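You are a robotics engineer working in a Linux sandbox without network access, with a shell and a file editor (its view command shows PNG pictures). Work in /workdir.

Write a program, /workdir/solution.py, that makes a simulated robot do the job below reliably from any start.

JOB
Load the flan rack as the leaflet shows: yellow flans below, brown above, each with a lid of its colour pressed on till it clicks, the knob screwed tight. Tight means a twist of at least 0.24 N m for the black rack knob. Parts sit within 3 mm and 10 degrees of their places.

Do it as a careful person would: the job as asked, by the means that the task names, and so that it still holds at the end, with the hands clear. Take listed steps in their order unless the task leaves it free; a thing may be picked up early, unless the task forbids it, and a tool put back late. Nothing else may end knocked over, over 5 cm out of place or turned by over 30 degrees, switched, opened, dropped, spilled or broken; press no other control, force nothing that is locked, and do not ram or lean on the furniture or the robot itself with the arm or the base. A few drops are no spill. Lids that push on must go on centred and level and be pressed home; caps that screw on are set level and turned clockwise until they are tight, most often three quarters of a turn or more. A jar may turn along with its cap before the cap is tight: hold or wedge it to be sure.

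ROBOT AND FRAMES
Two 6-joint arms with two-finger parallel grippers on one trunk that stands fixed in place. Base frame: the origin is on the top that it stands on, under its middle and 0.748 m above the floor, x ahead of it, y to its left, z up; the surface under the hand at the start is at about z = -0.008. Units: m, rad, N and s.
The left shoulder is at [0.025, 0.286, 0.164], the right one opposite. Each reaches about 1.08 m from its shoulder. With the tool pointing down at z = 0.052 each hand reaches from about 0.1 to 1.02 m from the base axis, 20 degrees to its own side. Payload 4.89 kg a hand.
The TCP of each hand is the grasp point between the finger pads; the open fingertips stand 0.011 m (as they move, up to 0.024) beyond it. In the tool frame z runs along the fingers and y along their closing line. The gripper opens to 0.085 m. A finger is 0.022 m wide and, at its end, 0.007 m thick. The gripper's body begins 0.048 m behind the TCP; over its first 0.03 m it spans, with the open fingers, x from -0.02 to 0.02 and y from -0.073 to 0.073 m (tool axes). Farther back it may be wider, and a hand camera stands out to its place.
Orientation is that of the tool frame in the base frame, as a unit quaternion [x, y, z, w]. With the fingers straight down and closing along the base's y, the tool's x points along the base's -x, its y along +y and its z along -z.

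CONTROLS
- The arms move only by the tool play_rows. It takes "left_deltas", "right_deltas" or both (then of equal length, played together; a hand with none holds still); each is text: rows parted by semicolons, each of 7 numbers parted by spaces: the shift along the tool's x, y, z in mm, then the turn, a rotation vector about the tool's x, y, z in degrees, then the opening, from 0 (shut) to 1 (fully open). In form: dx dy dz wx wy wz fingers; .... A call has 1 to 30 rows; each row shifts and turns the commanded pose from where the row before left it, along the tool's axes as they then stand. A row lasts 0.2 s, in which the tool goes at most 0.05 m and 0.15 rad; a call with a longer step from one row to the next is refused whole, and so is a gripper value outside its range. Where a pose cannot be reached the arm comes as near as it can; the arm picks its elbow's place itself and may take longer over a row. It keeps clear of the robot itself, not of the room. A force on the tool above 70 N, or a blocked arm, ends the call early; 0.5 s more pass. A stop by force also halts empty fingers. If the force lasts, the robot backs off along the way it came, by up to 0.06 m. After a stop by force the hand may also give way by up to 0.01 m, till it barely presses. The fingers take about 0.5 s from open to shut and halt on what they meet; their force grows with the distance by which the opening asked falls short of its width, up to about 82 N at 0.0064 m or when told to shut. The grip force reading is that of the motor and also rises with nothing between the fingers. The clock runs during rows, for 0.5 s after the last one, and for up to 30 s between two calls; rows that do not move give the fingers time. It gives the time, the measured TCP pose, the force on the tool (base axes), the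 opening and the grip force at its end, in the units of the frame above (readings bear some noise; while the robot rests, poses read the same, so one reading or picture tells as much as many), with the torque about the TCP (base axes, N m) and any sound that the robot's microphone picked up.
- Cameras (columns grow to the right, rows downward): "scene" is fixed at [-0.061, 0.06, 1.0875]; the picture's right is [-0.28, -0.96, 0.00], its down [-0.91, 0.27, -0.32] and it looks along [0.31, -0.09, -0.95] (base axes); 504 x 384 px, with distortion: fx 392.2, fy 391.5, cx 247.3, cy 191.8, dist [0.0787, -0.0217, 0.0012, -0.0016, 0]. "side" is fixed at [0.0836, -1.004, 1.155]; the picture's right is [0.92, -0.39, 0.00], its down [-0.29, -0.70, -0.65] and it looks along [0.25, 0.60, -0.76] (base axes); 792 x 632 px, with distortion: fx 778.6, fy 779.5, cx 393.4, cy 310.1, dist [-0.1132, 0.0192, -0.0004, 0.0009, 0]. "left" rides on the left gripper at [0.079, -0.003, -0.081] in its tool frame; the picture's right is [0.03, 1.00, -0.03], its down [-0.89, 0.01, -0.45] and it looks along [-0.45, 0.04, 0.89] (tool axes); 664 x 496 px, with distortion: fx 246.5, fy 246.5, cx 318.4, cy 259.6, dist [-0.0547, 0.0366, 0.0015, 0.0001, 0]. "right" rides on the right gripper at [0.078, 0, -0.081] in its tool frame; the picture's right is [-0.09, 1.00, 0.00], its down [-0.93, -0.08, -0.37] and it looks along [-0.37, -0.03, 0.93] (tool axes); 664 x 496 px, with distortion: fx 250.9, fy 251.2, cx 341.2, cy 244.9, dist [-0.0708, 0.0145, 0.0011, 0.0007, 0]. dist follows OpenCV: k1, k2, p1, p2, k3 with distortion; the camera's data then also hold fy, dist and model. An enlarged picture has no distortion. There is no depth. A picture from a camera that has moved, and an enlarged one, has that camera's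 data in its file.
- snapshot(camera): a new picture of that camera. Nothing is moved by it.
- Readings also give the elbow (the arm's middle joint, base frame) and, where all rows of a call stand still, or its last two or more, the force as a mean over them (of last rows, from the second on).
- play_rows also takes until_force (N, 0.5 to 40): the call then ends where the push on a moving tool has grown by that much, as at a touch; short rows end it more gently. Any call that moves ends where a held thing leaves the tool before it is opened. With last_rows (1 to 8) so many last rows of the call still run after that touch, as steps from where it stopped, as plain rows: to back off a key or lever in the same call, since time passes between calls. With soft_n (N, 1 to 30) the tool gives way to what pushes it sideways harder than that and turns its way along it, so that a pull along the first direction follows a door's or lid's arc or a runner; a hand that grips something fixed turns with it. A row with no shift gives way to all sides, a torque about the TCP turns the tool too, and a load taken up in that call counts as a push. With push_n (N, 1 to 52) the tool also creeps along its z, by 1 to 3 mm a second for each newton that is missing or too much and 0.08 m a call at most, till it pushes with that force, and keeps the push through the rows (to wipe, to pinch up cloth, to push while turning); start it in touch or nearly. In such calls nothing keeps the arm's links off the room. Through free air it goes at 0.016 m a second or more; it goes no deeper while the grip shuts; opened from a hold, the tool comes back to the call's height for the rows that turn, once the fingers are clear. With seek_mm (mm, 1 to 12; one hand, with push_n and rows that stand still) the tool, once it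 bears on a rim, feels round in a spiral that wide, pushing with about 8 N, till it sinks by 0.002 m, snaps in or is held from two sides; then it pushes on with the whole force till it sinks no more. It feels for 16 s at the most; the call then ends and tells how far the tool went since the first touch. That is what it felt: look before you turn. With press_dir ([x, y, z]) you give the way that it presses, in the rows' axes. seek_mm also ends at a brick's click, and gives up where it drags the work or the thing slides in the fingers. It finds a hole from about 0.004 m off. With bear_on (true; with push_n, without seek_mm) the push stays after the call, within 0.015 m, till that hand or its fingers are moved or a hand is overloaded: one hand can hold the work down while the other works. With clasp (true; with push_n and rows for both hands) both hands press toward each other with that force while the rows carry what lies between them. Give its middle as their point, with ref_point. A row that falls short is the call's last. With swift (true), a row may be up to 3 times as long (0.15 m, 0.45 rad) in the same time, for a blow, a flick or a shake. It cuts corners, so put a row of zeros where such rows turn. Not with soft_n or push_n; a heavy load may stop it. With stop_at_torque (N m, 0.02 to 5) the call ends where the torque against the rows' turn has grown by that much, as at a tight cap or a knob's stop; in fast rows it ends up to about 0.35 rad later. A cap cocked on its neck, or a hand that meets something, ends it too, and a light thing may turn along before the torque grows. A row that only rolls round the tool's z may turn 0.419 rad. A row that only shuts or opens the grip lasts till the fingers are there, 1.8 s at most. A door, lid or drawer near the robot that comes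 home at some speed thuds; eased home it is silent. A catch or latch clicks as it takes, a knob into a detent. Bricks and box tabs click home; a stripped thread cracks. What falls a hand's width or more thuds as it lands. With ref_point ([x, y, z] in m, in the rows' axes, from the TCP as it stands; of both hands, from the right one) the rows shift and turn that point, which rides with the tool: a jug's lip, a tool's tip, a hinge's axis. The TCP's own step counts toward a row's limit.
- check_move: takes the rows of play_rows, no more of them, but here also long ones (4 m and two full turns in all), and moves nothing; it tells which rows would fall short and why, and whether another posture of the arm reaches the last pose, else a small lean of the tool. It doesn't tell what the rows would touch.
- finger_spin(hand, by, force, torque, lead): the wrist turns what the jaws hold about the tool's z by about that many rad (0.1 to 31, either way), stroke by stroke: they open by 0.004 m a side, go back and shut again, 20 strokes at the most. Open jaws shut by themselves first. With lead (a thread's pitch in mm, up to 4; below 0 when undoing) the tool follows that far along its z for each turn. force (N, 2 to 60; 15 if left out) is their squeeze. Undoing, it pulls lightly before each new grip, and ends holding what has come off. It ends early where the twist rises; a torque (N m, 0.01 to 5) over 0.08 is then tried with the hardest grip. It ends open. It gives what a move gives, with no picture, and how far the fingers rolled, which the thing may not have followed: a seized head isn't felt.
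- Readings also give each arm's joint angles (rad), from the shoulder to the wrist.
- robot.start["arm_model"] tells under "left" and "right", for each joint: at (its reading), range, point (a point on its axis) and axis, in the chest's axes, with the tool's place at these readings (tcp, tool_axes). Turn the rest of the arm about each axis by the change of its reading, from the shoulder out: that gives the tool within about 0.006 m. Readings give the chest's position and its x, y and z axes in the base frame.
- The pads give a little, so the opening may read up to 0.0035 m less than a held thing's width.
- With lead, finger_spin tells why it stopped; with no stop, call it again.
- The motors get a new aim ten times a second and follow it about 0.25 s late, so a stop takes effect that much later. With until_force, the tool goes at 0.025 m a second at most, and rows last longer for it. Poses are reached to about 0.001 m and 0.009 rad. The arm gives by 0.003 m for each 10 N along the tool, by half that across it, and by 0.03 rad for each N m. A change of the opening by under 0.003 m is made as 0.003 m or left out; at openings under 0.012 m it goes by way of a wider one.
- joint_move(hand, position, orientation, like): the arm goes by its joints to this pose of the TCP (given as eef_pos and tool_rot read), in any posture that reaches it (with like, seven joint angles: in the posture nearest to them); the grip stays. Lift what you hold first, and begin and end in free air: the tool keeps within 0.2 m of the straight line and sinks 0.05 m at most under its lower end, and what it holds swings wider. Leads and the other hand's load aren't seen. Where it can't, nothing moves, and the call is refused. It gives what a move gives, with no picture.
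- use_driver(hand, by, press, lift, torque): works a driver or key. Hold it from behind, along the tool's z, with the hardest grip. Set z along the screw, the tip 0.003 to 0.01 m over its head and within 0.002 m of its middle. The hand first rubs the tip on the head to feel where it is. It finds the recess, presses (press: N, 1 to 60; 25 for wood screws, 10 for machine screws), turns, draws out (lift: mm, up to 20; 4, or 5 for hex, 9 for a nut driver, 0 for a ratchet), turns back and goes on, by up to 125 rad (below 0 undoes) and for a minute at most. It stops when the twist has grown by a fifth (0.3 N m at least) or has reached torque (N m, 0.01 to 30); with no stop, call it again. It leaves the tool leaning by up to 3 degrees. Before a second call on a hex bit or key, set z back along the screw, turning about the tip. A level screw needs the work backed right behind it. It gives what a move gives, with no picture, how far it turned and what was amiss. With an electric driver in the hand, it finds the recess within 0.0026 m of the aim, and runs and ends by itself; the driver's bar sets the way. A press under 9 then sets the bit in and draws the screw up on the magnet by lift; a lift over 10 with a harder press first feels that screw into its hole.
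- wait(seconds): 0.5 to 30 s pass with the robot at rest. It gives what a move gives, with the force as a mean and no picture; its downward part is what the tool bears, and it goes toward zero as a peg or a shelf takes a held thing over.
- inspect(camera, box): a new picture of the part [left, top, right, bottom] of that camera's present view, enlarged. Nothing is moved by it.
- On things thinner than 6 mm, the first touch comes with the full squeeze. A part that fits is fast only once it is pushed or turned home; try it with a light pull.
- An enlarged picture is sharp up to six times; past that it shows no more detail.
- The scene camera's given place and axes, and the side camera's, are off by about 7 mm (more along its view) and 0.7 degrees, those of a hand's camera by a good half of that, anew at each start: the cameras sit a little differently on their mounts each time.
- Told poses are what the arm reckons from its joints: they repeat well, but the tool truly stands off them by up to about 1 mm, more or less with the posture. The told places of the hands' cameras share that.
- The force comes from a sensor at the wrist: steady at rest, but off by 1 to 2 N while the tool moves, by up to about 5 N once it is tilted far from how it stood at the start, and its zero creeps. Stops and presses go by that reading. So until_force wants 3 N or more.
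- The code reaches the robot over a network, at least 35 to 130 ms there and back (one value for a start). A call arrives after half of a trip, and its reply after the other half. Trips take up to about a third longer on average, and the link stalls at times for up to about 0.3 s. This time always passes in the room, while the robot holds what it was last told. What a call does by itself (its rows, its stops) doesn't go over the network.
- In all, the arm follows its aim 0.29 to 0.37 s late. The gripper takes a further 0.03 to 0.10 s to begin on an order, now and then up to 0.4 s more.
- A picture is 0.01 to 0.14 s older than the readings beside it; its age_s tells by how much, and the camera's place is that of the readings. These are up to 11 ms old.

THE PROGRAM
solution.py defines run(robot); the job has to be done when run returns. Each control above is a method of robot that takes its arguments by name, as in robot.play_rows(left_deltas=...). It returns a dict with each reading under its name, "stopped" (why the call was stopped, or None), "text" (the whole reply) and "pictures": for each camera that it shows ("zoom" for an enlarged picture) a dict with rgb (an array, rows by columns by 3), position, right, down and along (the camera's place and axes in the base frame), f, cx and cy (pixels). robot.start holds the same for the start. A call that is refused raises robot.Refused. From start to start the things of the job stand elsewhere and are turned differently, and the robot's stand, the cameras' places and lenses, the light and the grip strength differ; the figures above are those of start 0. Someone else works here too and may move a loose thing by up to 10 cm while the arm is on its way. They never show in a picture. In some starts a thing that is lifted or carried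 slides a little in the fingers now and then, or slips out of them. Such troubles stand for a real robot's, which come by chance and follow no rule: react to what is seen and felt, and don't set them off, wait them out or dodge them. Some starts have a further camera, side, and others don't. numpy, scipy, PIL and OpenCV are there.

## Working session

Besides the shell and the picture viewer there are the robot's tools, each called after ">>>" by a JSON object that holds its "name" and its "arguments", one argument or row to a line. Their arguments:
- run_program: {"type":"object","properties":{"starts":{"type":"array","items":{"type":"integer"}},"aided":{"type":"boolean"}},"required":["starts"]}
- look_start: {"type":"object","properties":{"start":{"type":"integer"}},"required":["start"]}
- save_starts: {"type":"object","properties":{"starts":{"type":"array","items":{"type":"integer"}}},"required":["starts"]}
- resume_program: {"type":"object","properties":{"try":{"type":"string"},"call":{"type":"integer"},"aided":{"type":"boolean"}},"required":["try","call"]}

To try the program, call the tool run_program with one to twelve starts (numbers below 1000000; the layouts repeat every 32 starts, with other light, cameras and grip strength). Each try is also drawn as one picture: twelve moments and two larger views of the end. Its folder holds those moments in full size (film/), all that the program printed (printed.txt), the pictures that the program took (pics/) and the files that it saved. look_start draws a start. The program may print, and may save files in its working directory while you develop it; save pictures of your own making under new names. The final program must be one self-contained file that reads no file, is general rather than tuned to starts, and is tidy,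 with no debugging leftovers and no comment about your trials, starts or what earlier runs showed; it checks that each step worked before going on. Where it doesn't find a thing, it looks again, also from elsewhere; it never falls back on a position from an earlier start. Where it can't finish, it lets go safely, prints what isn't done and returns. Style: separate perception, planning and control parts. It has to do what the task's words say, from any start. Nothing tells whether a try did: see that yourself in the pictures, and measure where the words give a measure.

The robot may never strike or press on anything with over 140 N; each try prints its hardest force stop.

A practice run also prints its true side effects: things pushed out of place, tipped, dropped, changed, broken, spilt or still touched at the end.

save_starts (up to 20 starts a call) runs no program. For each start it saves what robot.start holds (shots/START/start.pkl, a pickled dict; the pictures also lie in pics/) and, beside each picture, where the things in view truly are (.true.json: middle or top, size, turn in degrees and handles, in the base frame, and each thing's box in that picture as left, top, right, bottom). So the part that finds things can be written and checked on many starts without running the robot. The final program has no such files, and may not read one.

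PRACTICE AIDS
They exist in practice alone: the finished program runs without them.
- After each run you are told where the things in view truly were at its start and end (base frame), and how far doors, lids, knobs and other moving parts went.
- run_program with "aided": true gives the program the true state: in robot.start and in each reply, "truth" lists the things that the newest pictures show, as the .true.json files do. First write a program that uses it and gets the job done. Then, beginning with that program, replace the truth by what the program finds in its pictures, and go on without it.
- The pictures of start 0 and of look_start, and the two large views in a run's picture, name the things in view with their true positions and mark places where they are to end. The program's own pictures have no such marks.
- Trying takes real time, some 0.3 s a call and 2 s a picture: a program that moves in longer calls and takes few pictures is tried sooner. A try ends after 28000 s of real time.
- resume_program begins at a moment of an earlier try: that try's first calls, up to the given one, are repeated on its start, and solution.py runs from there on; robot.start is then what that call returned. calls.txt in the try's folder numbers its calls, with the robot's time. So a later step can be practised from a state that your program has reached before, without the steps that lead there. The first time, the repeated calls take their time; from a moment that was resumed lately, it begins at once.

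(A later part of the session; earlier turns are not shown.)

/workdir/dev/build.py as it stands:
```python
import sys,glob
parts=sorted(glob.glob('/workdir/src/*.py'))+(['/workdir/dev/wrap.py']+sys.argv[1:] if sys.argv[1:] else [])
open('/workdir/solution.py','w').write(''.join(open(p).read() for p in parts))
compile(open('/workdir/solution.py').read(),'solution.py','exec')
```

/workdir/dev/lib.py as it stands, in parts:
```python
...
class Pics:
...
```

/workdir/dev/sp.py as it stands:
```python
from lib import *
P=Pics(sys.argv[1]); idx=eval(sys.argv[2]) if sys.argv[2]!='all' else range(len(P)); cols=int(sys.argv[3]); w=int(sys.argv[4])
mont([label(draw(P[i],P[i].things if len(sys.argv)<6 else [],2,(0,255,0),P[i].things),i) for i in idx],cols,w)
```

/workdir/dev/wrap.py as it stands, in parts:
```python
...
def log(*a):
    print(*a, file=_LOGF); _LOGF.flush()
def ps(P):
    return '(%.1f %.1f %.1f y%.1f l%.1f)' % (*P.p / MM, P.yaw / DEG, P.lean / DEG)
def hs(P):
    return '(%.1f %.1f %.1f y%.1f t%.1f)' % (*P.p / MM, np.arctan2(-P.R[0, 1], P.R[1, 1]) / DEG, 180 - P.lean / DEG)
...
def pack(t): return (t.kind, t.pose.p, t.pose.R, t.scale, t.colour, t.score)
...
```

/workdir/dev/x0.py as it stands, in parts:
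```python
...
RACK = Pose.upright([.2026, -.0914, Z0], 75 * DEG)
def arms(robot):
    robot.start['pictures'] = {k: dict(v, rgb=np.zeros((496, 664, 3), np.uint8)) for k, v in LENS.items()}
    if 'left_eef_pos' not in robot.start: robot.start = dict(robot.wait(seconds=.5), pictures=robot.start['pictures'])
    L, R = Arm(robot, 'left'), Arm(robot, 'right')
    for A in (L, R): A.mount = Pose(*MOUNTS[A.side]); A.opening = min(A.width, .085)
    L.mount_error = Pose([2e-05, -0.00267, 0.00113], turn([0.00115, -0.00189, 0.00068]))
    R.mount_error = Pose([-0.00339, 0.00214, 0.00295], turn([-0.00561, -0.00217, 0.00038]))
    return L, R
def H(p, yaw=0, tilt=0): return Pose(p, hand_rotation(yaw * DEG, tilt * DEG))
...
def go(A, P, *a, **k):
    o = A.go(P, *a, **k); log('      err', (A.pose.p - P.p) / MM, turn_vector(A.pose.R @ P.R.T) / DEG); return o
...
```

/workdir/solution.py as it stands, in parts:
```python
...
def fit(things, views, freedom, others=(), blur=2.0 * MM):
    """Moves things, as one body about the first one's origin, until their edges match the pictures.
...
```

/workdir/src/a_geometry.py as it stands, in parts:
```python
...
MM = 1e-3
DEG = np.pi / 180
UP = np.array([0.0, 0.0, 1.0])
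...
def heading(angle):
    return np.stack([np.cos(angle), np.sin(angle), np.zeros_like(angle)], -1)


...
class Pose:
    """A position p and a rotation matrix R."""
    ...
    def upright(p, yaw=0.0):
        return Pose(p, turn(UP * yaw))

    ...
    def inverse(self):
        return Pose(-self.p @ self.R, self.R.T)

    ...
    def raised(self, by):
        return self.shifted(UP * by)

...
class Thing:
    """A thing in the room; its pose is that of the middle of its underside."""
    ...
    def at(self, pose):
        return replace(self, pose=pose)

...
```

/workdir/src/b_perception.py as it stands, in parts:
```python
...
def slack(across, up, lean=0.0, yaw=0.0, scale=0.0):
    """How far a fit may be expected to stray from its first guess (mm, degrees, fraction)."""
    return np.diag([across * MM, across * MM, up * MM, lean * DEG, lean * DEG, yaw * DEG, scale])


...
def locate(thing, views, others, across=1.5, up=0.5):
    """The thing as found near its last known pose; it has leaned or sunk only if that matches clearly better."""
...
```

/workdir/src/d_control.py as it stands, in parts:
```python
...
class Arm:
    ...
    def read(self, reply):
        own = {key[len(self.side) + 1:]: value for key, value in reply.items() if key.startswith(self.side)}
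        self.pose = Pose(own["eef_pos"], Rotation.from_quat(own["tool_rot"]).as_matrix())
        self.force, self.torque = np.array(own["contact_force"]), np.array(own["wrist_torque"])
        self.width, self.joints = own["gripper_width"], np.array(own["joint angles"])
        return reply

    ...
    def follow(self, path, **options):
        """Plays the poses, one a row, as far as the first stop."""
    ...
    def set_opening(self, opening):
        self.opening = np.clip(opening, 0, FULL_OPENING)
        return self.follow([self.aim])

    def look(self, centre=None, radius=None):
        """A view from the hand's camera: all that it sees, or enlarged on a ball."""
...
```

View /workdir/start0/pics/000_side.png

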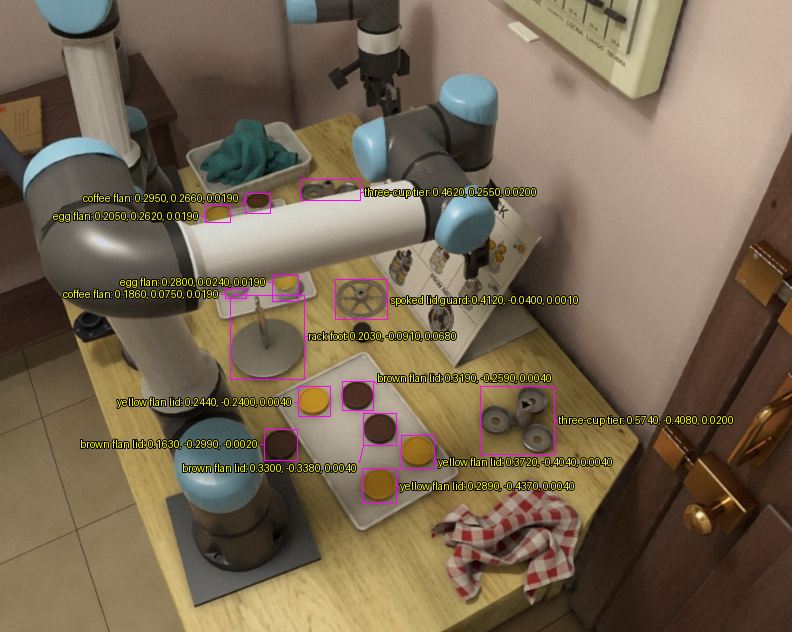

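```bash
cd /workdir && ls runs/011_start0 runs/011_start0/film; sed -n 1,200p runs/011_start0/dev.txt | cut -c1-260 | tail -70; cat dev/o0.txt dev/o1.txt
```

```text
runs/011_start0:
calls.txt
dev.txt
film
film.png
pics
pics.pkl
printed.txt
solution.py

runs/011_start0/film:
00_93s.png
01_110s.png
02_123s.png
03_148s.png
04_167s.png
05_196s.png
06_220s.png
07_260s.png
08_290s.png
09_341s.png
10_379s.png
11_432s.png
#128 pic 14 right f565
(215.3 -48.2 100.1 y64.8 l0.1)
(215.3 -47.9 99.9 y64.8 l0.1) 0.6764128622019853
(214.3 -47.9 6.4 y0.0 l0.0)
(214.2 -47.9 6.4 y0.0 l0.0) 0.7851386185370826
seat (214.2 -48.3 65.3 y75.0 t20.0)
#129 t208  right=5 (214.5 -47.7 77.4 y74.8 t19.9) F [ 2.2 -0.2  1.2] T [ 0.11  0.32 -0.08] w55.9 g20   
      err [0.34 0.65 0.12] [ 0.1  -0.05 -0.19]
#130 t210  right=9 until_force=4 (214.6 -47.7 68.2 y74.8 t19.9) F [ 2.5 -0.4  2.5] T [ 0.16  0.36 -0.09] w55.9 g20 STOP<row 7 (right hand): touch ~>  
      err [0.44 0.65 6.92] [ 0.1  -0.05 -0.19]
#131 t212  right=1 (214.6 -47.7 68.1 y74.8 t19.9) F [ 2.4 -0.6  1.5] T [ 0.16  0.32 -0.07] w70.3 g0  heard: snap {'heard': 'snap'}
#132 pic 15 right f558
#133 t213  right=4 (214.5 -48.2 218.1 y74.7 t19.9) F [ 2.  -0.4  0.9] T [ 0.11  0.28 -0.08] w70.3 g0   
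      err [-0.1  -0.5  -0.07] [ 0.01 -0.02 -0.07]
#134 t215  right=3 (213.8 -48.3 205.6 y75.2 t0.2) F [-0.2 -0.4  0.3] T [ 0.06 -0.02  0.  ] w0.0 g65   
      err [-0.41 -0.36 -0.13] [-0.14  0.18  0.21]
#135 t216  right=4 (214.3 -48.3 88.1 y75.2 t0.2) F [ 0.1 -0.2  0.9] T [0.04 0.02 0.01] w0.0 g65   
      err [ 0.09 -0.36  0.37] [-0.16  0.02  0.21]
#136 t220  right=13 (214.8 -47.2 78.2 y75.2 t0.2) F [-1.6 -4.7 30.3] T [-0.15  0.09  0.01] w0.0 g72   
      err [ 0.59  0.74 11.47] [-0.18 -0.14  0.21]
#137 t221  right=1 (214.1 -48.1 105.5 y75.2 t0.2) F [-0.2 -0.3 -0.1] T [ 0.05 -0.03 -0.01] w0.0 g65   
      err [-0.11 -0.16 -0.23] [-0.16  0.02  0.21]
#138 t222  right=1 (214.1 -48.1 106.0 y75.2 t0.2) F [-0.2  0.  -0.3] T [ 0.01 -0.03 -0.01] w69.9 g0   
#139 pic 16 right f737
#140 t224  right=3 (214.1 -48.2 226.4 y75.2 t0.2) F [-0.3  0.  -0.4] T [ 0.   -0.03  0.  ] w69.9 g0   
      err [-0.11 -0.26  0.67] [-0.16  0.02  0.21]
#141 t227  right=12 (563.4 -416.9 227.1 y7.6 t0.2) F [ 0.  -0.4 -0.3] T [0.05 0.01 0.01] w50.2 g0   
      err [-1.   -1.2  -1.22] [ 0.23  0.02 -0.33]
#142 t229  right=5 (564.9 -415.6 119.0 y8.1 t0.4) F [-0.4  0.   0.7] T [ 0.01 -0.05  0.01] w50.2 g0   
      err [0.5  0.1  0.68] [-0.35  0.09  0.25]
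#143 pic 17 right f613
#144 t231  right=6 (564.8 -415.6 48.5 y8.1 t0.4) F [ 0.2 -0.7  0.6] T [0.12 0.03 0.01] w50.2 g0   
      err [0.4  0.1  0.18] [-0.35  0.09  0.25]
#145 pic 18 right f251
(564.1 -415.1 -7.0 y38.0 l0.0) 0.6932632384133941
#146 t233  right=1 (564.7 -415.7 48.8 y8.1 t0.1) F [-0.2 -0.3  0.8] T [ 0.06 -0.04 -0.01] w23.6 g48   
#147 t235  right=6 (564.3 -415.6 228.1 y8.1 t0.2) F [-0.6  0.3 -1.1] T [-0.03 -0.07 -0.01] w23.6 g49   
      err [-0.1   0.1  -0.22] [ 0.12 -0.11  0.24]
#148 t240  right=19 (204.0 -91.6 214.5 y44.8 t0.3) F [ 0.3 -0.6 -1.2] T [0.11 0.05 0.  ] w23.6 g48   
      err [ 0.57 -0.08  0.76] [-0.06  0.34 -0.4 ]
#149 pic 19 right f251
(202.8 -91.5 158.7 y74.6 l0.3)
(203.4 -92.2 158.5 y74.5 l0.6) 0.6350373101336376
#150 t241  right=3 (203.5 -91.3 206.4 y45.3 t0.5) F [ 0.1 -0.4 -0.8] T [0.07 0.03 0.01] w23.6 g48   
      err [ 0.72 -0.05  0.47] [-0.02  0.24 -0.  ]
seat (202.8 -91.3 113.9 y45.3 t0.5)
#151 t246  right=20 until_force=10 soft_n=2 (203.2 -90.9 115.4 y45.3 t0.4) F [-0.2 -0.2  1. ] T [-0.06  0.07  0.01] w23.6 g48 STOP<row 20 (right hand): touch ~>  
      err [0.42 0.35 5.47] [-0.12  0.19 -0.  ]
#152 t247  right=1 (203.2 -90.9 115.3 y45.3 t0.4) F [ 0.6  0.1 -0.1] T [0.   0.09 0.01] w49.8 g0   
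#153 t249  right=3 (202.8 -90.9 215.2 y45.3 t0.4) F [ 0.  -0.5 -0.4] T [ 0.08  0.01 -0.02] w49.8 g0   
      err [-0.4   0.   -0.17] [ 0. -0. -0.]
#154 t251  right=8 (380.2 -349.6 299.9 y20.0 t0.4) F [-0.6 -0.3  0.3] T [ 0.05 -0.07 -0.01] w49.8 g0   
      err [ 0.2  0.4 -0.1] [0.32 0.17 0.04]
#155 t253  left=3 (294.7 265.7 249.5 y-20.0 t0.3) F [ 0.2 -0.2  0.5] T [0.03 0.08 0.  ] w67.3 g0   
      err [-0.4  -0.2   0.21] [-0.07  0.25 -0.04]
#156 t255  left=6 (293.9 266.2 109.2 y-20.1 t0.4) F [-0.9  0.5  0.5] T [-0.07 -0.11  0.01] w67.3 g0   
      err [-1.2   0.3  -0.09] [-0.17  0.38 -0.15]
#157 pic 20 left f246
(295.1 265.5 -2.5 y0.0 l0.0) 0.8690578069052255
#158 t257  left=6 (294.4 265.0 48.5 y-20.2 t0.2) F [-0.4 -0.1  0.6] T [ 0.03 -0.04  0.02] w67.3 g0   
      err [-0.66 -0.46 -0.28] [ 0.23 -0.04 -0.17]
#159 t258  left=1 (294.5 265.0 48.8 y-20.2 t0.2) F [-0.4  0.  -0.1] T [-0.01 -0.05  0.02] w51.3 g21   
#160 t260  left=7 (294.7 266.2 238.4 y-20.1 t0.2) F [-0.3  0.3 -1.7] T [-0.05 -0.02  0.01] w51.3 g21   
      err [-0.05  0.97 -0.33] [ 0.11 -0.02 -0.06]
#161 t264  left=14 (158.7 -103.7 239.8 y-20.1 t0.2) F [ 0.1  0.2 -1. ] T [-0.02  0.04  0.  ] w51.3 g20   
      err [ 0.15 -0.38  0.96] [ 0.13  0.09 -0.15]
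#162 t266  left=6 (157.8 -103.6 143.7 y-20.0 t0.2) F [ 0.  -0.5 -0.5] T [0.09 0.01 0.03] w51.3 g21   
      err [-0.75 -0.28  0.86] [-0.09  0.13 -0.04]
#163 pic 21 left f471
(158.2 -103.4 92.4 y0.1 l0.4)
start 0 scale 0.992 16 19
   flan 6 [ 0.23 -1.83  0.78  0.09  0.42] [1.41 0.99 0.89 0.45 0.68] [0.09 0.38]
   lid 6 [ 0.49 -1.67  0.58  0.    0.19] [1.51 2.22 0.68 0.43 0.68] [0.01 0.33]
start 6 scale 0.992 15 19
   lean brown flan 10.6 11
   flan 6 [0.36 0.   0.83 0.09 0.53] [1.15 0.78 0.88 0.48 0.69] [0.1  0.41]
   lid 5 [ 0.3  -2.37  0.7   0.02  0.26] [ 0.69 -0.87  0.73  0.39  0.65] [0.36 0.36]
start 15 scale 1.002 16 18
   flan 6 [ 0.39 -0.75  0.74  0.09  0.53] [1.26 0.24 0.9  0.49 0.77] [0.1  0.39]
   lean yellow lid 8.1 0
   lean yellow lid 4.7 0
   lid 6 [ 0.15 -4.5   0.53  0.03  0.26] [ 1.79 -0.46  0.69  0.54  0.77] [0.05 0.5 ]
start 19 scale 0.995 16 18
   flan 6 [ 0.5  -1.32  0.71  0.07  0.41] [1.72 0.23 0.81 0.38 0.61] [0.08 0.36]
   lid 6 [ 0.3  -2.75  0.55  0.01  0.13] [1.59 2.34 0.71 0.51 0.73] [0.03 0.41]
start 24 scale 0.995 16 18
   flan 6 [ 0.34 -0.22  0.77  0.06  0.51] [1.23 1.47 0.85 0.5  0.68] [0.09 0.37]
   lean brown lid 0.0 8
   lean brown lid 0.0 9
   lid 6 [ 0.09 -0.76  0.62  0.05  0.3 ] [1.52 0.36 0.74 0.67 0.84] [0.09 0.59]
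start 3 scale 0.998 15 18
   flan 6 [ 0.11 -0.77  0.79  0.07  0.45] [0.79 1.69 0.87 0.45 0.73] [0.08 0.41]
   lid 5 [ 1.33 -2.02  0.63  0.02  0.27] [2.87 3.56 0.72 0.64 0.86] [0.45 0.51]
start 11 scale 0.992 16 18
   flan 6 [0.02 0.   0.78 0.07 0.46] [1.15 1.48 0.88 0.37 0.64] [0.08 0.36]
   lid 6 [ 0.35 -2.    0.6   0.02  0.18] [2.63 1.08 0.74 0.56 0.75] [0.04 0.48]
start 17 scale 0.994 16 18
   lean brown flan 13.5 13
   flan 6 [ 0.46 -1.32  0.75  0.07  0.42] [0.99 0.   0.86 0.42 0.63] [0.08 0.37]
   lid 6 [ 0.91 -2.69  0.52  0.04  0.23] [ 1.1  -0.89  0.68  0.67  0.82] [0.07 0.59]
start 21 scale 0.989 16 18
   lean brown flan 12.6 13
   flan 6 [ 0.44 -0.14  0.8   0.1   0.51] [1.02 0.31 0.89 0.51 0.77] [0.12 0.42]
   lid 6 [ 0.26 -3.89  0.64  0.02  0.17] [ 0.92 -0.57  0.71  0.62  0.76] [0.05 0.56]
start 29 scale 0.997 15 19
   flan 6 [ 0.17 -0.61  0.73  0.08  0.44] [1.19 0.06 0.81 0.5  0.71] [0.08 0.43]
   lid 5 [ 0.2  -4.98  0.58  0.02  0.25] [ 0.96 -1.71  0.68  0.45  0.74] [0.4  0.41]
```

```bash
cd /workdir && cat dev/x1.py dev/x2.py; cut -c1-250 runs/012_start0/dev.txt | tail -52
```

```text
@spied
def run(robot):
    L, R = arms(robot)
    pickle.dump({k: robot.start['pictures'][k] for k in ('left', 'right')}, open('startpics.pkl', 'wb'))
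    pickle.dump({A.side: (A.mount.p, A.mount.R) for A in (L, R)}, open('mounts.pkl', 'wb'))
    go(R, H([.40, -.42, .32]))
    c = RACK.p + UP * .085
    for yaw, tilt in ((30, -20), (-60, -20), (-150, -20)):
        go(L, aimed(L, c, .26, yaw, tilt), settle=2); L.look(c, .10)
    tier = Pose.upright([.4515, .2539, Z0], 4.6 * DEG)
    g = H(tier.p + UP * .049 * S + heading(100 * DEG) * .003, 100, 40)
    go(L, H([.35, .15, .25], -20, 0)); go(L, g.raised(.08), settle=2)
    v1 = L.look(tier.p, .085)
    T, = fit([Thing('tier', tier, S)], [v1], slack(3, 1, 0, 3)); log(ps(T.pose), T.score)
    L.set_opening(.045)
    g = H(T.pose.p + UP * .049 * S + heading(100 * DEG) * .003, 100, 40)
    go(L, g, .02, settle=2)
    v2 = L.look()
    T, = fit([T], [v1, v2], slack(3, 1, 0, 3)); log(ps(T.pose), T.score)
    L.set_opening(.018); held = L.pose.inverse() @ T.pose
    go(L, g.raised(.18), .03)
    seat = Pose.upright(RACK.p + UP * .0106 * S, RACK.yaw - 120 * DEG)
    go(L, seat.raised(.16) @ held.inverse(), .03, settle=2)
    v = L.look(); T = T.at(L.pose @ held); log(ps(T.pose))
    T, = fit([T], [v], slack(1, 1, 2, 2)); log(ps(T.pose), T.score); held = L.pose.inverse() @ T.pose
    go(L, seat.raised(.145) @ held.inverse(), settle=2)
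    L.look(); L.look(T.top, .015)
    go(L, seat.raised(.125) @ held.inverse(), .003, until_force=4)
    go(L, seat.raised(.09) @ held.inverse(), .003, until_force=4)
    L.look()
    go(L, seat.raised(-.003) @ held.inverse(), .005, until_force=4)
    L.follow([L.aim] * 2)
    L.look()
    L.set_opening(.045)
    go(L, L.aim @ Pose([0, 0, -.06]), .02); L.look()
    go(L, L.aim.raised(.1)); L.look(c, .1)
@spied
def run(robot):
    _ST['n'] = 18
    L, R = arms(robot); L.opening = .018
    top = L.aim
    go(L, top.raised(-.15), .005, until_force=10, soft_n=2)
    L.follow([L.aim] * 2)
    L.look()
    L.set_opening(.045)
    go(L, L.aim @ Pose([0, 0, -.06]), .02)
    go(L, L.aim.raised(.1))
    for (x, y), cup, yaw, sq in (((.2812, .0239), 75, -105 + 35, 1.5), ((.2814, .1209), -45, -45 + 30, 3), ((.205, .2615), 195, 15 - 35, 2)):
        F = Thing('flan', Pose([x, y, Z0 + .006]), S)
        L.opening = .07
        go(L, H([x, y, .2], -20)); go(L, H(F.top + UP * .07, -20), settle=2); v1 = L.look()
        F, = scan([v1], 'flan', F.pose.p, .06, .001, S); log(ps(F.pose), F.score)
        F, = fit([F], [v1], slack(3, 1)); log(ps(F.pose), F.score)
        go(L, H(F.top + UP * .008, -20), .02, settle=2); v2 = L.look(F.top, .05)
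        F, = fit([F], [v1, v2], slack(3, 1)); log(ps(F.pose), F.score)
        L.set_opening(.05 * S - sq * MM); held = L.pose.inverse() @ F.pose
        go(L, L.aim.raised(.17), .03)
        seat = RACK.p + heading(cup * DEG) * .044 * S + UP * .0141 * S
        Rr = hand_rotation(yaw * DEG); g = Pose(seat - Rr @ held.p, Rr)
        go(L, g.raised(.16), .03, settle=2); L.look()
        go(L, g.raised(.03), .03, settle=2); v = L.look(seat + UP * .05, .07)
        F = F.at(L.pose @ held); log(ps(F.pose)); F, = fit([F], [v], slack(1, 1)); log(ps(F.pose), F.score)
        go(L, g.raised(-.004), .003, until_force=4)
        L.follow([L.aim] * 2)
        L.set_opening(.066)
        go(L, g.raised(.06), .03, settle=2); L.look(seat + UP * .03, .08)
        go(L, g.raised(.15))
    go(L, H([.38, .35, .3]))
#235 t404  right=15 (370.9 -110.5 95.5 y100.1 t25.0) F [-2.6 -0.9 -1. ] T [ 0.17 -0.34 -0.19] w85.1 g0   
      err [0.42 0.45 0.21] [-0.    0.17  0.1 ]
#236 pic 8 right f981
#237 t407  right=11 (418.8 -96.1 96.1 y40.2 t0.3) F [-0.3 -0.1  0.1] T [ 0.02 -0.03  0.  ] w85.1 g0   
      err [-0.29  0.23 -0.31] [ 0.19 -0.18  0.24]
#238 pic 9 right f1114
#239 t409  right=8 (468.3 -98.6 47.4 y20.0 t34.8) F [ 1.8 -2.   3. ] T [ 0.34  0.   -0.2 ] w85.1 g0   
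      err [ 0.08  0.48 -0.08] [ 0.17 -0.12 -0.01]
#240 pic 10 right f1116
#241 t412  right=6 (350.1 -119.7 199.5 y0.2 t0.2) F [ 0.2 -0.5 -0.3] T [0.08 0.05 0.  ] w85.1 g0   
      err [ 0.1  0.3 -0.5] [ 0.11 -0.11  0.23]
#242 t414  right=6 (411.2 -40.8 82.0 y8.8 t0.3) F [-0.1  0.  -0.1] T [0.02 0.   0.01] w45.2 g0   
      err [-0.1 -0.3  0. ] [-0.13  0.22 -0.17]
#243 pic 11 right f744
(411.3 -40.1 -7.6 y38.6 l0.0) 0.7384641153987902
#244 t415  right=5 (411.4 -39.5 22.6 y8.8 t0.3) F [ 0.1 -0.6  0.3] T [0.1  0.03 0.02] w45.2 g0   
      err [0.09 0.63 0.22] [-0.13  0.22 -0.17]
#245 pic 12 right f498
(411.3 -40.0 -7.7 y38.7 l0.0) 0.7104100754649454
#246 t418  right=1 (411.4 -39.5 22.8 y8.8 t0.3) F [ 0.7 -0.5  0.1] T [0.09 0.11 0.  ] w25.5 g80   
#247 t420  right=7 (410.7 -40.2 211.6 y8.8 t0.4) F [-0.3 -0.1 -1.5] T [ 0.03 -0.03 -0.01] w25.1 g78   
      err [-0.66 -0.39 -0.95] [-0.07  0.22 -0.08]
#248 t422  right=10 (202.5 -91.8 213.0 y15.5 t0.1) F [ 0.2 -0.2 -0.6] T [ 0.04  0.05 -0.01] w25.1 g77   
      err [-0.09 -0.94 -0.54] [ 0.17 -0.32  0.33]
#249 pic 13 right f579
(202.7 -92.2 182.5 y45.3 l0.4)
(202.5 -92.0 182.7 y46.0 l0.1) 0.6196042483408871
#250 t424  right=3 (202.8 -91.5 179.1 y14.4 t0.3) F [-0.1 -0.7 -0.5] T [0.09 0.01 0.01] w25.1 g78   
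      err [ 0.13 -0.26 -0.28] [ 0.12 -0.2  -0.18]
seat (202.7 -91.2 143.4 y14.5 t0.0)
#251 pic 14 right f1082
#252 t429  right=20 until_force=6 soft_n=1 (203.3 -91.0 144.4 y14.4 t0.5) F [-0.5  0.1  1.3] T [ 0.02 -0.1   0.  ] w25.1 g78 STOP<row 20 (right hand): touch ~>  
      err [0.63 0.24 5.02] [-0.19  0.45 -0.18]
#253 pic 15 right f504
#254 t430  right=1 (203.3 -91.1 144.4 y14.4 t0.5) F [-0.3 -0.1  0.1] T [ 0.03 -0.02  0.  ] w44.8 g0   
#255 t431  right=1 (203.0 -91.4 184.5 y14.4 t0.5) F [ 0.1  0.  -0.8] T [0.02 0.02 0.  ] w44.8 g0   
      err [-0.3  -0.37  0.1 ] [ 0.11  0.01 -0.  ]
#256 pic 16 right f566
#257 t432  right=1 (203.1 -91.2 224.3 y14.4 t0.5) F [ 0.3 -0.4 -0.5] T [ 0.07  0.06 -0.02] w44.8 g0   
      err [-0.11 -0.06 -0.13] [ 0.08  0.01 -0.  ]
#258 t434  right=4 (377.2 -134.6 228.4 y30.1 t0.4) F [0.1 0.1 0. ] T [-0.02  0.02  0.01] w54.7 g0   
      err [0.3 0.3 0.4] [-0.2   0.3   0.13]
#259 t436  right=6 (377.2 -134.9 88.2 y30.1 t0.3) F [ 0.1 -0.6 -0.3] T [0.09 0.04 0.  ] w54.7 g0   
      err [0.3 0.  0.2] [-0.05 -0.25  0.13]
#260 pic 17 right f981
#261 t438  right=6 (377.2 -135.1 28.7 y30.1 t0.3) F [ 0.  -0.8  0.2] T [0.12 0.02 0.01] w54.7 g0   
      err [ 0.3 -0.2  0.7] [-0.05 -0.25  0.13]
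#262 pic 18 right f620
#263 t440  right=1 (377.2 -135.1 28.9 y30.1 t0.4) F [-1.  -1.2  2.7] T [ 0.13 -0.03  0.01] w34.6 g48   
#264 pic 19 right f620
#265 t442  right=7 (376.7 -135.2 218.1 y30.1 t0.2) F [ 0.5 -0.1 -1.1] T [ 0.02  0.1  -0.01] w34.6 g48   
      err [-0.2 -0.3  0.1] [0.22 0.06 0.13]
```

```bash
cd /workdir && cat > dev/x8.py <<'EOF'
@spied
def run(robot):
    L, R = arms(robot)
    go(R, H([.40, -.42, .32]))
    tier = Pose.upright([.4515, .2539, Z0], 4.6 * DEG)
    g = H(tier.p + UP * .049 * S + heading(100 * DEG) * .003, 100, 40)
    go(L, H([.35, .15, .25], -20, 0)); go(L, g.raised(.08), settle=2)
    v1 = L.look(tier.p, .085)
    T, = fit([Thing('tier', tier, S)], [v1], slack(3, 1, 0, 3)); log(ps(T.pose), T.score)
    L.set_opening(.045)
    g = H(T.pose.p + UP * .049 * S + heading(100 * DEG) * .003, 100, 40)
    go(L, g, .02, settle=2)
    L.set_opening(.018); held = L.pose.inverse() @ T.pose
    go(L, g.raised(.18), .03)
    seat = Pose.upright(RACK.p + UP * .0106 * S, RACK.yaw - 120 * DEG)
    go(L, seat.raised(.16) @ held.inverse(), .03, settle=2)
    v = L.look(); T = T.at(L.pose @ held); log(ps(T.pose))
    T, = fit([T], [v], slack(1, 1, 2, 2)); log(ps(T.pose), T.score); held = L.pose.inverse() @ T.pose
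    go(L, seat.raised(.145) @ held.inverse(), settle=2)
    go(L, seat.raised(-.004) @ held.inverse(), .005, until_force=10, soft_n=2)
    L.set_opening(.045)
    go(L, L.aim @ Pose([0, 0, -.06]), .02)
    go(L, L.aim.raised(.14)); go(L, H([.38, .35, .3], -20))

    tier = Pose.upright([.5644, -.4157, Z0], 37.9 * DEG); R.opening = .05
    g = H(tier.p + UP * .055 * S, 7.9)
    go(R, g.raised(.18)); go(R, g.raised(.07), settle=2); v1 = R.look(tier.p, .085)
    go(R, g, .02, settle=2); v2 = R.look()
    T, = fit([Thing('tier', tier, S)], [v1, v2], slack(3, 1, 0, 3)); log(ps(T.pose), T.score)
    R.set_opening(.018); held = R.pose.inverse() @ T.pose
    go(R, g.raised(.18), .03)
    seat = Pose.upright(RACK.p + UP * .0644 * S, RACK.yaw)
    go(R, seat.raised(.10) @ held.inverse(), .03, settle=2)
    v = R.look(); T = T.at(R.pose @ held); log(ps(T.pose))
    T, = fit([T], [v], slack(1, 1, 2, 2)); log(ps(T.pose), T.score); held = R.pose.inverse() @ T.pose
    go(R, seat.raised(.092) @ held.inverse(), settle=2); log('seat', hs(seat @ held.inverse()))
    go(R, seat.raised(-.004) @ held.inverse(), .005, until_force=10, soft_n=2)
    R.set_opening(.05); go(R, R.aim.raised(.1))

    go(R, H([.35, -.12, .2], 0))
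    Gd = Thing('guard', Pose.upright([.4113, -.0405, Z0], 39 * DEG), S); R.opening = .045
    def G(): return H(Gd.pose.p + UP * .030, 9)
    go(R, G().raised(.06), settle=2); v1 = R.look(Gd.pose.p, .06)
    Gd, = fit([Gd], [v1], slack(3, .5, 0, 3)); log(ps(Gd.pose), Gd.score)
    go(R, G(), .02, settle=2)
    R.set_opening(.0225); held = R.pose.inverse() @ Gd.pose
    go(R, R.aim.raised(.19), .03)
    seat = Pose.upright(RACK.p + UP * .1182 * S, RACK.yaw - 30 * DEG)
    go(R, seat.raised(.07) @ held.inverse(), .03, settle=2)
    v = R.look(seat.p + UP * .05, .06); Gd = Gd.at(R.pose @ held); log(ps(Gd.pose))
    Gd = locate(Gd, [v], []); log(ps(Gd.pose), Gd.score); held = R.pose.inverse() @ Gd.pose; _PICS[-1]['things'] = [pack(Gd)]
    go(R, seat.raised(.036) @ held.inverse(), settle=2); log('seat', hs(seat @ held.inverse()))
    go(R, seat.raised(-.004) @ held.inverse(), .002, until_force=6, soft_n=1)
    R.set_opening(.045); go(R, R.aim.raised(.04)); v = R.look(seat.p, .07); 
    Gd = locate(Gd.at(seat), [v], []); log(ps(seat), ps(Gd.pose), Gd.score); _PICS[-1]['things'] = [pack(Gd)]
    go(R, R.aim.raised(.04))
    Kn = Thing('knob', Pose([.3769, -.1349, Z0]), S); R.opening = .055
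    def G(): return H(Kn.pose.p + UP * .036, 30)
    go(R, G().raised(.2)); go(R, G().raised(.06), settle=2); v1 = R.look(Kn.top, .04)
    go(R, G(), .02, settle=2); v2 = R.look(Kn.top, .04)
    Kn, = fit([Kn], [v1, v2], slack(3, 1)); log(ps(Kn.pose), Kn.score); _PICS[-1]['things'] = [pack(Kn)]
    R.set_opening(.028); held = R.pose.inverse() @ Kn.pose; log(held.p / MM)
    go(R, G().raised(.19), .03)
    g = H([.2030, -.0912, .131 + .0369], 30)
    go(R, g.raised(.05), .03, settle=2); v = R.look(g.p, .05)
    Kn = Kn.at(R.pose @ held); log(ps(Kn.pose)); Kn, = fit([Kn], [v], slack(1, .5)); log(ps(Kn.pose), Kn.score); _PICS[-1]['things'] = [pack(Kn)]
    held = R.pose.inverse() @ Kn.pose; log(held.p / MM)
    go(R, g.raised(.018), settle=2); R.look(g.p - UP * .02, .04)
    go(R, g, .002, until_force=4, soft_n=1); R.look(g.p - UP * .03, .06)
    for i in range(3):
        o = R.read(robot.finger_spin(hand='right', by=31, force=15, torque=.05, lead=1.25)); log(o['text'])
        R.look(g.p - UP * .03, .07)
        if o['stopped']: break
    R.aim = R.pose; R.opening = .05
    go(R, R.aim.raised(.05)); R.look(g.p - UP * .03, .07)
EOF
python dev/build.py dev/x0.py dev/x8.py
```

```text
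(no output)
```

>>> {"name": "run_program", "arguments": {
  "starts": [0]
}}

```text
start 0: the program ran to its end; ended at 262 s after 64 calls; force stops 0; side effects: none; picture: runs/014_start0/film.png
truly, at the start (base frame, m): rack foot middle [0.203, -0.091, 0.068], turned 105.0 degrees; three-cup tier middle [0.462, 0.255, 0.02], turned -86.0 degrees; three-cup tier middle [0.574, -0.408, 0.02], turned -52.0 degrees; egg flan middle [0.205, 0.262, 0.019], turned 29.0 degrees; egg flan middle [0.281, 0.122, 0.019], turned -82.0 degrees; egg flan middle [0.28, 0.024, 0.019], turned 142.0 degrees; coffee flan middle [0.295, 0.266, 0.019], turned 0.0 degrees; coffee flan middle [0.186, 0.176, 0.019], turned -45.0 degrees; coffee flan middle [0.186, 0.075, 0.019], turned 97.0 degrees; spoked lid guard middle [0.412, -0.04, 0.001], turned -81.0 degrees; yellow flan lid middle [0.289, -0.437, 0.004], turned -125.0 degrees; yellow flan lid middle [0.372, -0.404, 0.004], turned 75.0 degrees; yellow flan lid middle [0.244, -0.24, 0.004], turned -85.0 degrees; brown flan lid middle [0.33, -0.338, 0.004], turned -141.0 degrees; brown flan lid middle [0.163, -0.299, -0.002], turned -7.0 degrees; brown flan lid middle [0.319, -0.259, 0.004], turned 110.0 degrees
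truly, at the end (base frame, m): rack foot middle [0.201, -0.093, 0.068], turned 106.0 degrees; three-cup tier middle [0.209, -0.1, 0.031], turned -134.0 degrees; three-cup tier middle [0.204, -0.081, 0.086], turned -13.0 degrees; egg flan middle [0.205, 0.262, 0.019], turned 29.0 degrees; egg flan middle [0.281, 0.122, 0.019], turned -82.0 degrees; egg flan middle [0.28, 0.024, 0.019], turned 142.0 degrees; coffee flan middle [0.295, 0.266, 0.019], turned 0.0 degrees; coffee flan middle [0.186, 0.176, 0.019], turned -45.0 degrees; coffee flan middle [0.186, 0.075, 0.019], turned 97.0 degrees; spoked lid guard middle [0.201, -0.092, 0.123], turned -73.0 degrees; yellow flan lid middle [0.289, -0.437, 0.004], turned -125.0 degrees; yellow flan lid middle [0.372, -0.404, 0.004], turned 75.0 degrees; yellow flan lid middle [0.244, -0.24, 0.004], turned -85.0 degrees; brown flan lid middle [0.33, -0.338, 0.004], turned -141.0 degrees; brown flan lid middle [0.163, -0.299, -0.002], turned -7.0 degrees; brown flan lid middle [0.319, -0.259, 0.004], turned 110.0 degrees
```

```bash
cd /workdir && cut -c1-420 runs/014_start0/dev.txt | grep -v '   err' | grep -v '^left\|^chest\|^right_[etje]' | tail -62; cd dev; python sp.py 014 'range(5,len(P))' 4 450
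```

```text
#37 pic 6 right f579
(202.7 -91.5 183.1 y45.2 l0.2)
(203.2 -91.6 183.0 y45.0 l0.2) 0.7271043016930695
#38 t73  right=3 (202.7 -91.6 179.6 y15.4 t0.0) F [ 0.1 -0.7 -0.4] T [0.11 0.01 0.  ] w25.5 g22   
seat (202.6 -91.4 143.3 y15.4 t0.2)
#39 t78  right=21 until_force=6 soft_n=1 (202.8 -91.3 144.6 y15.4 t0.4) F [ 0.4 -0.1  1.2] T [0.02 0.01 0.  ] w25.5 g23 STOP<row 21 (right hand): touch ~>  
#40 t79  right=1 (202.8 -91.3 144.5 y15.4 t0.5) F [-0.1 -0.1  0.4] T [ 0.01 -0.02  0.  ] w44.8 g0   
#41 t80  right=1 (202.6 -91.7 184.2 y15.4 t0.4) F [ 0.4 -0.5 -0.7] T [ 0.07  0.06 -0.02] w44.8 g0   
#42 pic 7 right f566
(202.6 -91.4 113.0 y45.0 l0.0) (202.7 -91.8 114.2 y45.1 l0.0) 0.6002740012026391
#43 t82  right=1 (202.7 -91.4 224.5 y15.4 t0.4) F [ 0.5  0.  -0.6] T [-0.01  0.08 -0.02] w44.8 g0   
#44 t83  right=4 (377.4 -135.0 227.8 y30.1 t0.2) F [-0.2 -0.4  0.1] T [ 0.04 -0.04  0.01] w54.7 g0   
#45 t85  right=6 (377.4 -135.3 88.5 y30.1 t0.1) F [-0.6 -0.7  0. ] T [ 0.1  -0.08  0.  ] w54.7 g0   
#46 pic 8 right f994
#47 t88  right=6 (377.6 -134.9 28.1 y30.1 t0.1) F [ 0.1 -0.3 -0.3] T [ 0.04  0.02 -0.01] w54.7 g0   
#48 pic 9 right f623
(377.1 -134.5 -7.7 y0.0 l0.0) 0.7285882561473465
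#49 t90  right=1 (377.6 -134.9 28.4 y30.1 t0.2) F [ 0.2 -0.8  0.2] T [0.1  0.04 0.  ] w34.6 g49   
[ 0.34  0.61 36.1 ]
#50 t92  right=7 (376.7 -134.4 218.4 y30.1 t0.1) F [-0.2 -0.1 -1.1] T [ 0.01 -0.03 -0.01] w34.6 g48   
#51 t94  right=8 (202.8 -91.0 217.7 y30.1 t0.2) F [ 0.2 -0.2 -0.3] T [0.04 0.03 0.01] w34.6 g48   
#52 pic 10 right f702
(202.3 -90.6 181.6 y0.0 l0.0)
(202.8 -90.8 181.6 y0.0 l0.0) 0.8627788801625798
[-0.02  0.1  36.06]
#53 t96  right=3 (203.1 -90.5 186.3 y29.5 t0.3) F [-0.1 -0.7 -0.4] T [ 0.1  -0.02  0.01] w34.6 g48   
#54 pic 11 right f818
#55 t98  right=10 until_force=4 soft_n=1 (203.5 -90.5 177.6 y29.5 t0.3) F [-0.1 -0.5 -0.1] T [0.04 0.04 0.  ] w34.6 g48 STOP<row 7 (right hand): touch ~>  
#56 pic 12 right f538
#57 t159 finger_spin hand=right by=31 force=15 torque=0.05 lead=1.25 (202.5 -91.2 176.0 y-110.7 t0.4) F [-0.3 -0.6 -0.2] T [ 0.09 -0.04 -0.02] w49.8 g0  fingers rolled: 15.01 | strokes: 6 {'fingers rolled': 15.01, 'strokes': 6}
t: 159.2
right_contact_force: [-0.3, -0.6, -0.2]
right_mean force: [-0.02, -0.87, -0.33]
right_wrist_torque: [0.09, -0.04, -0.02]
right_gripper_width: 0.0498
right_grasp_force: 0.1
fingers rolled: 15.01
strokes: 6
#58 pic 13 right f450
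#59 t232 finger_spin hand=right by=31 force=15 torque=0.05 lead=1.25 (201.7 -92.4 174.0 y-110.1 t0.8) F [-0.1  0.2  0.6] T [-0.02 -0.01  0.  ] w50.9 g0  fingers rolled: 15.708 | strokes: 6 {'fingers rolled': 15.708, 'strokes': 6}
t: 232.2
right_contact_force: [-0.1, 0.2, 0.6]
right_mean force: [0.06, 0.16, 0.36]
right_wrist_torque: [-0.02, -0.01, 0.0]
right_gripper_width: 0.0509
right_grasp_force: 0.1
fingers rolled: 15.708
strokes: 6
#60 pic 14 right f442
#61 t261 finger_spin hand=right by=31 force=15 torque=0.05 lead=1.25 (200.8 -93.4 173.6 y-46.2 t0.6) F [-0.4  0.1 -0.1] T [ 0.   -0.05  0.  ] w50.9 g0 STOP<the twist at the wrist rose to the torque asked for> fingers rolled: 2.199 | strokes: 3 {'fingers rolled': 2.199, 'strokes': 3}
t: 260.8
right_contact_force: [-0.4, 0.1, -0.1]
right_mean force: [-0.2, 0.02, -0.09]
right_wrist_torque: [0.0, -0.05, 0.0]
right_gripper_width: 0.0509
right_grasp_force: 0.1
fingers rolled: 2.199
strokes: 3
stopped: the twist at the wrist rose to the torque asked for
#62 pic 15 right f441
#63 t262  right=2 (200.5 -93.4 223.9 y-46.2 t0.6) F [-0.5 -0.3 -0.2] T [ 0.05 -0.08  0.  ] w50.9 g0   
#64 pic 16 right f616
```

View /workdir/dev/m.png

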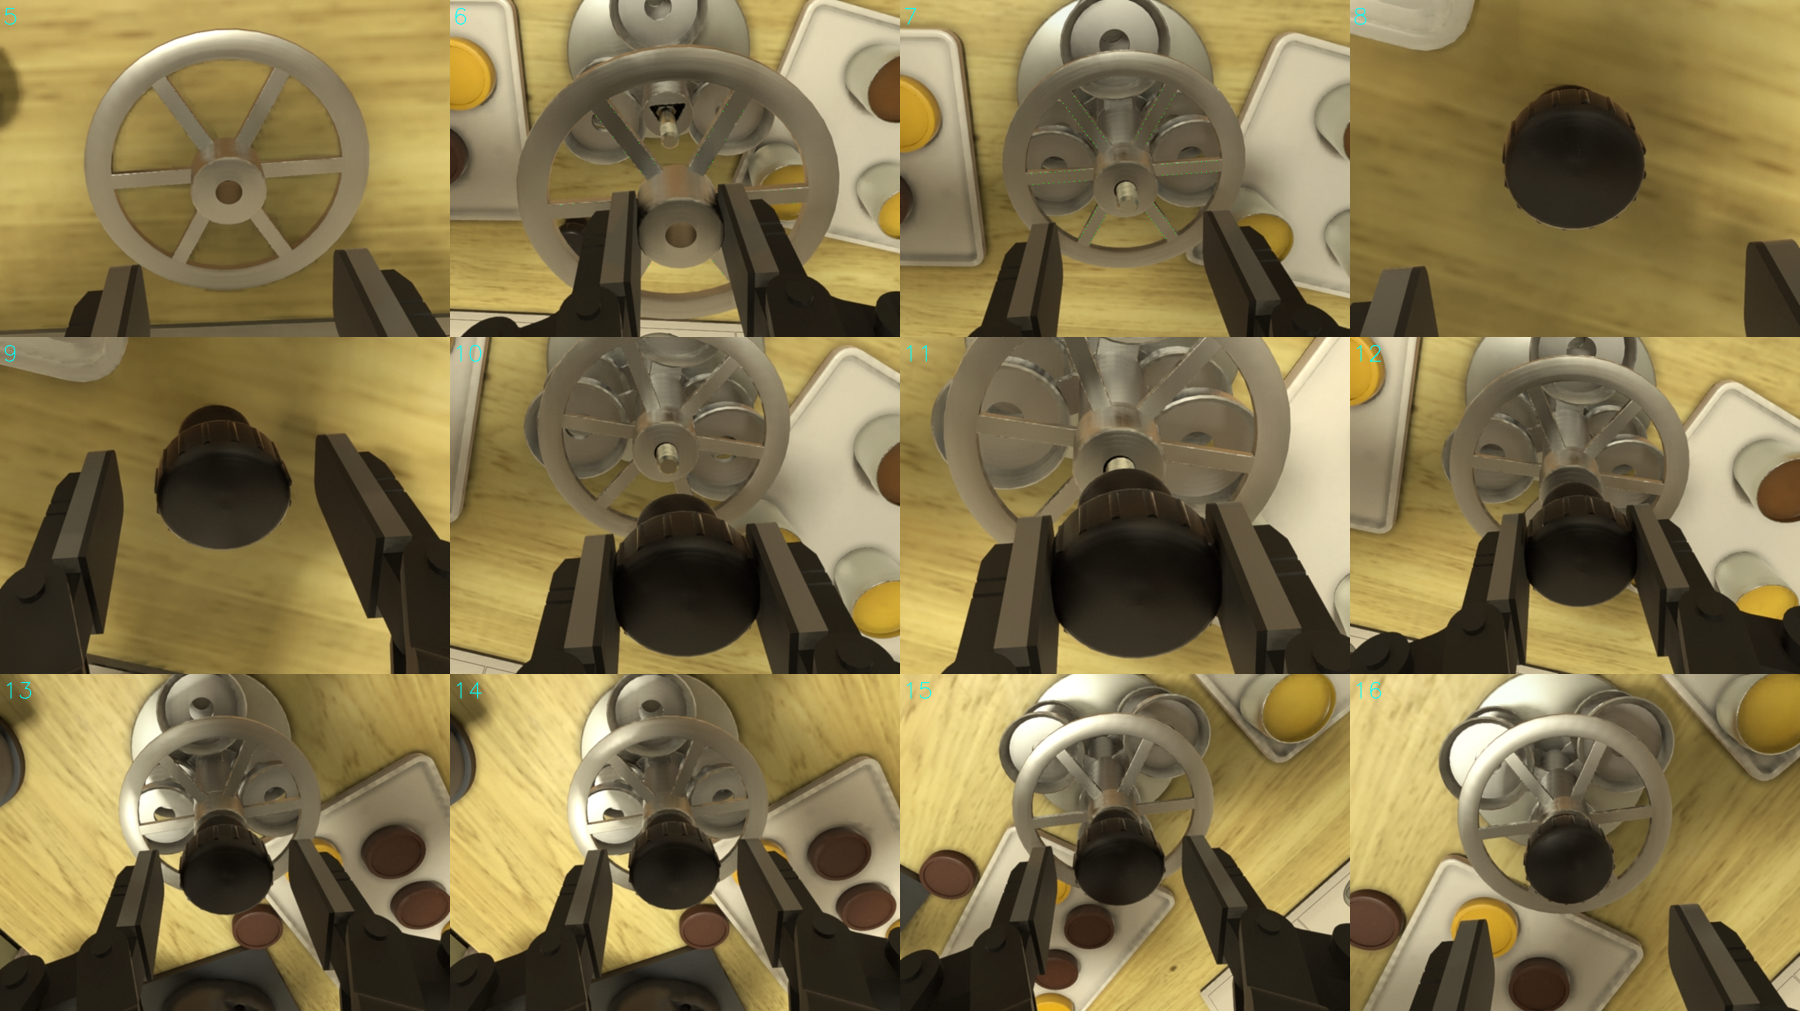

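```bash
cd /workdir/dev && cat > t10.py <<'EOF'
from lib import *
P=Pics('014')
for i,z in ((12,.1415),(13,.138),(14,.133),(15,.132),(16,.132)):
    v=P[i]
    for dz in (-2,2):
        K=Thing('knob',Pose([*v.hand.p[:2],z+dz*MM]),1.022)
        K,=fit([K],[v],slack(.5,4)); print(i,ps(K.pose),round(K.score,2),v.hand.p/MM)
K,=fit([K],[P[14],P[15],P[16]],slack(2,4)); print(ps(K.pose),K.score)
G,=fit([Thing('guard',Pose.upright([.201,-.0925,.114],46*DEG),1.022)],[P[15],P[16]],slack(2,4,0,4),[K]); print(ps(G.pose),G.score,G.top)
EOF
python t10.py
cat > x9.py <<'EOF'
@spied
def run(robot):
    _ST['n'] = 64
    L, R = arms(robot); R.opening = .05
    g = H([.2010, -.0930, .132 + .0369], -46)
    go(R, g, .02, settle=2); R.look(g.p - UP * .03, .07)
    R.set_opening(0)
    R.follow([R.aim] * 5, push_n=25); R.aim = R.pose
    for i in range(14):
        o = R.read(robot.play_rows(right_deltas='0 0 0 0 0 2 0; 0 0 0 0 0 2 0; 0 0 0 0 0 0 0; 0 0 0 0 0 0 0', push_n=25))
        if i % 4 == 3: R.look(g.p - UP * .03, .09)
    R.aim = R.pose
    R.set_opening(.05)
    go(R, R.aim.raised(.05)); R.look(g.p - UP * .03, .07)
EOF
cd ..; python dev/build.py dev/x0.py dev/x9.py; tail -5 runs/014_start0/calls.txt | cut -c1-200
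```

```text
12 (203.4 -90.8 141.6 y0.0 l0.0) 0.85 [203.5 -90.5 177.6]
12 (203.4 -90.8 141.7 y0.0 l0.0) 0.85 [203.5 -90.5 177.6]
13 (202.3 -91.4 135.9 y0.0 l0.0) 0.75 [202.5 -91.2 176. ]
13 (202.3 -91.3 136.0 y0.0 l0.0) 0.74 [202.5 -91.2 176. ]
14 (201.4 -92.3 132.6 y0.0 l0.0) 0.74 [201.7 -92.4 174. ]
14 (201.4 -92.3 132.7 y0.0 l0.0) 0.74 [201.7 -92.4 174. ]
15 (200.8 -93.2 131.6 y0.0 l0.0) 0.75 [200.8 -93.4 173.6]
15 (200.8 -93.2 131.7 y0.0 l0.0) 0.75 [200.8 -93.4 173.6]
16 (200.7 -93.5 131.2 y0.0 l0.0) 0.75 [200.5 -93.4 223.9]
16 (200.6 -93.4 131.3 y0.0 l0.0) 0.75 [200.5 -93.4 223.9]
(200.9 -93.4 131.3 y0.0 l0.0) 0.6484018167979567
(200.5 -92.2 114.7 y46.6 l0.0) 0.6229428494749573 [ 0.2  -0.09  0.13]
60 232.3 s inspect
61 260.8 s finger_spin
62 260.9 s inspect
63 262.1 s play_rows
64 262.3 s inspect
```

>>> {"name": "resume_program", "arguments": {
  "try": "014_start0",
  "call": 64
}}

```text
start 0: the program ran to its end; ended at 294 s after 24 calls; force stops 0; side effects: none; picture: runs/015_start0/film.png
truly, at the start (base frame, m): rack foot middle [0.203, -0.091, 0.068], turned 105.0 degrees; three-cup tier middle [0.462, 0.255, 0.02], turned -86.0 degrees; three-cup tier middle [0.574, -0.408, 0.02], turned -52.0 degrees; egg flan middle [0.205, 0.262, 0.019], turned 29.0 degrees; egg flan middle [0.281, 0.122, 0.019], turned -82.0 degrees; egg flan middle [0.28, 0.024, 0.019], turned 142.0 degrees; coffee flan middle [0.295, 0.266, 0.019], turned 0.0 degrees; coffee flan middle [0.186, 0.176, 0.019], turned -45.0 degrees; coffee flan middle [0.186, 0.075, 0.019], turned 97.0 degrees; spoked lid guard middle [0.412, -0.04, 0.001], turned -81.0 degrees; yellow flan lid middle [0.289, -0.437, 0.004], turned -125.0 degrees; yellow flan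 lid middle [0.372, -0.404, 0.004], turned 75.0 degrees; yellow flan lid middle [0.244, -0.24, 0.004], turned -85.0 degrees; brown flan lid middle [0.33, -0.338, 0.004], turned -141.0 degrees; brown flan lid middle [0.163, -0.299, -0.002], turned -7.0 degrees; brown flan lid middle [0.319, -0.259, 0.004], turned 110.0 degrees
truly, at the end (base frame, m): rack foot middle [0.204, -0.091, 0.068], turned 84.0 degrees; three-cup tier middle [0.209, -0.101, 0.031], turned -156.0 degrees; three-cup tier middle [0.211, -0.081, 0.086], turned -36.0 degrees; egg flan middle [0.205, 0.262, 0.019], turned 29.0 degrees; egg flan middle [0.281, 0.122, 0.019], turned -82.0 degrees; egg flan middle [0.28, 0.024, 0.019], turned 142.0 degrees; coffee flan middle [0.295, 0.266, 0.019], turned 0.0 degrees; coffee flan middle [0.186, 0.176, 0.019], turned -45.0 degrees; coffee flan middle [0.186, 0.075, 0.019], turned 97.0 degrees; spoked lid guard middle [0.204, -0.09, 0.123], turned -96.0 degrees; yellow flan lid middle [0.289, -0.437, 0.004], turned -125.0 degrees; yellow flan lid middle [0.372, -0.404, 0.004], turned 75.0 degrees; yellow flan lid middle [0.244, -0.24, 0.004], turned -85.0 degrees; brown flan lid middle [0.33, -0.338, 0.004], turned -141.0 degrees; brown flan lid middle [0.163, -0.299, -0.002], turned -7.0 degrees; brown flan lid middle [0.319, -0.259, 0.004], turned 110.0 degrees
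```

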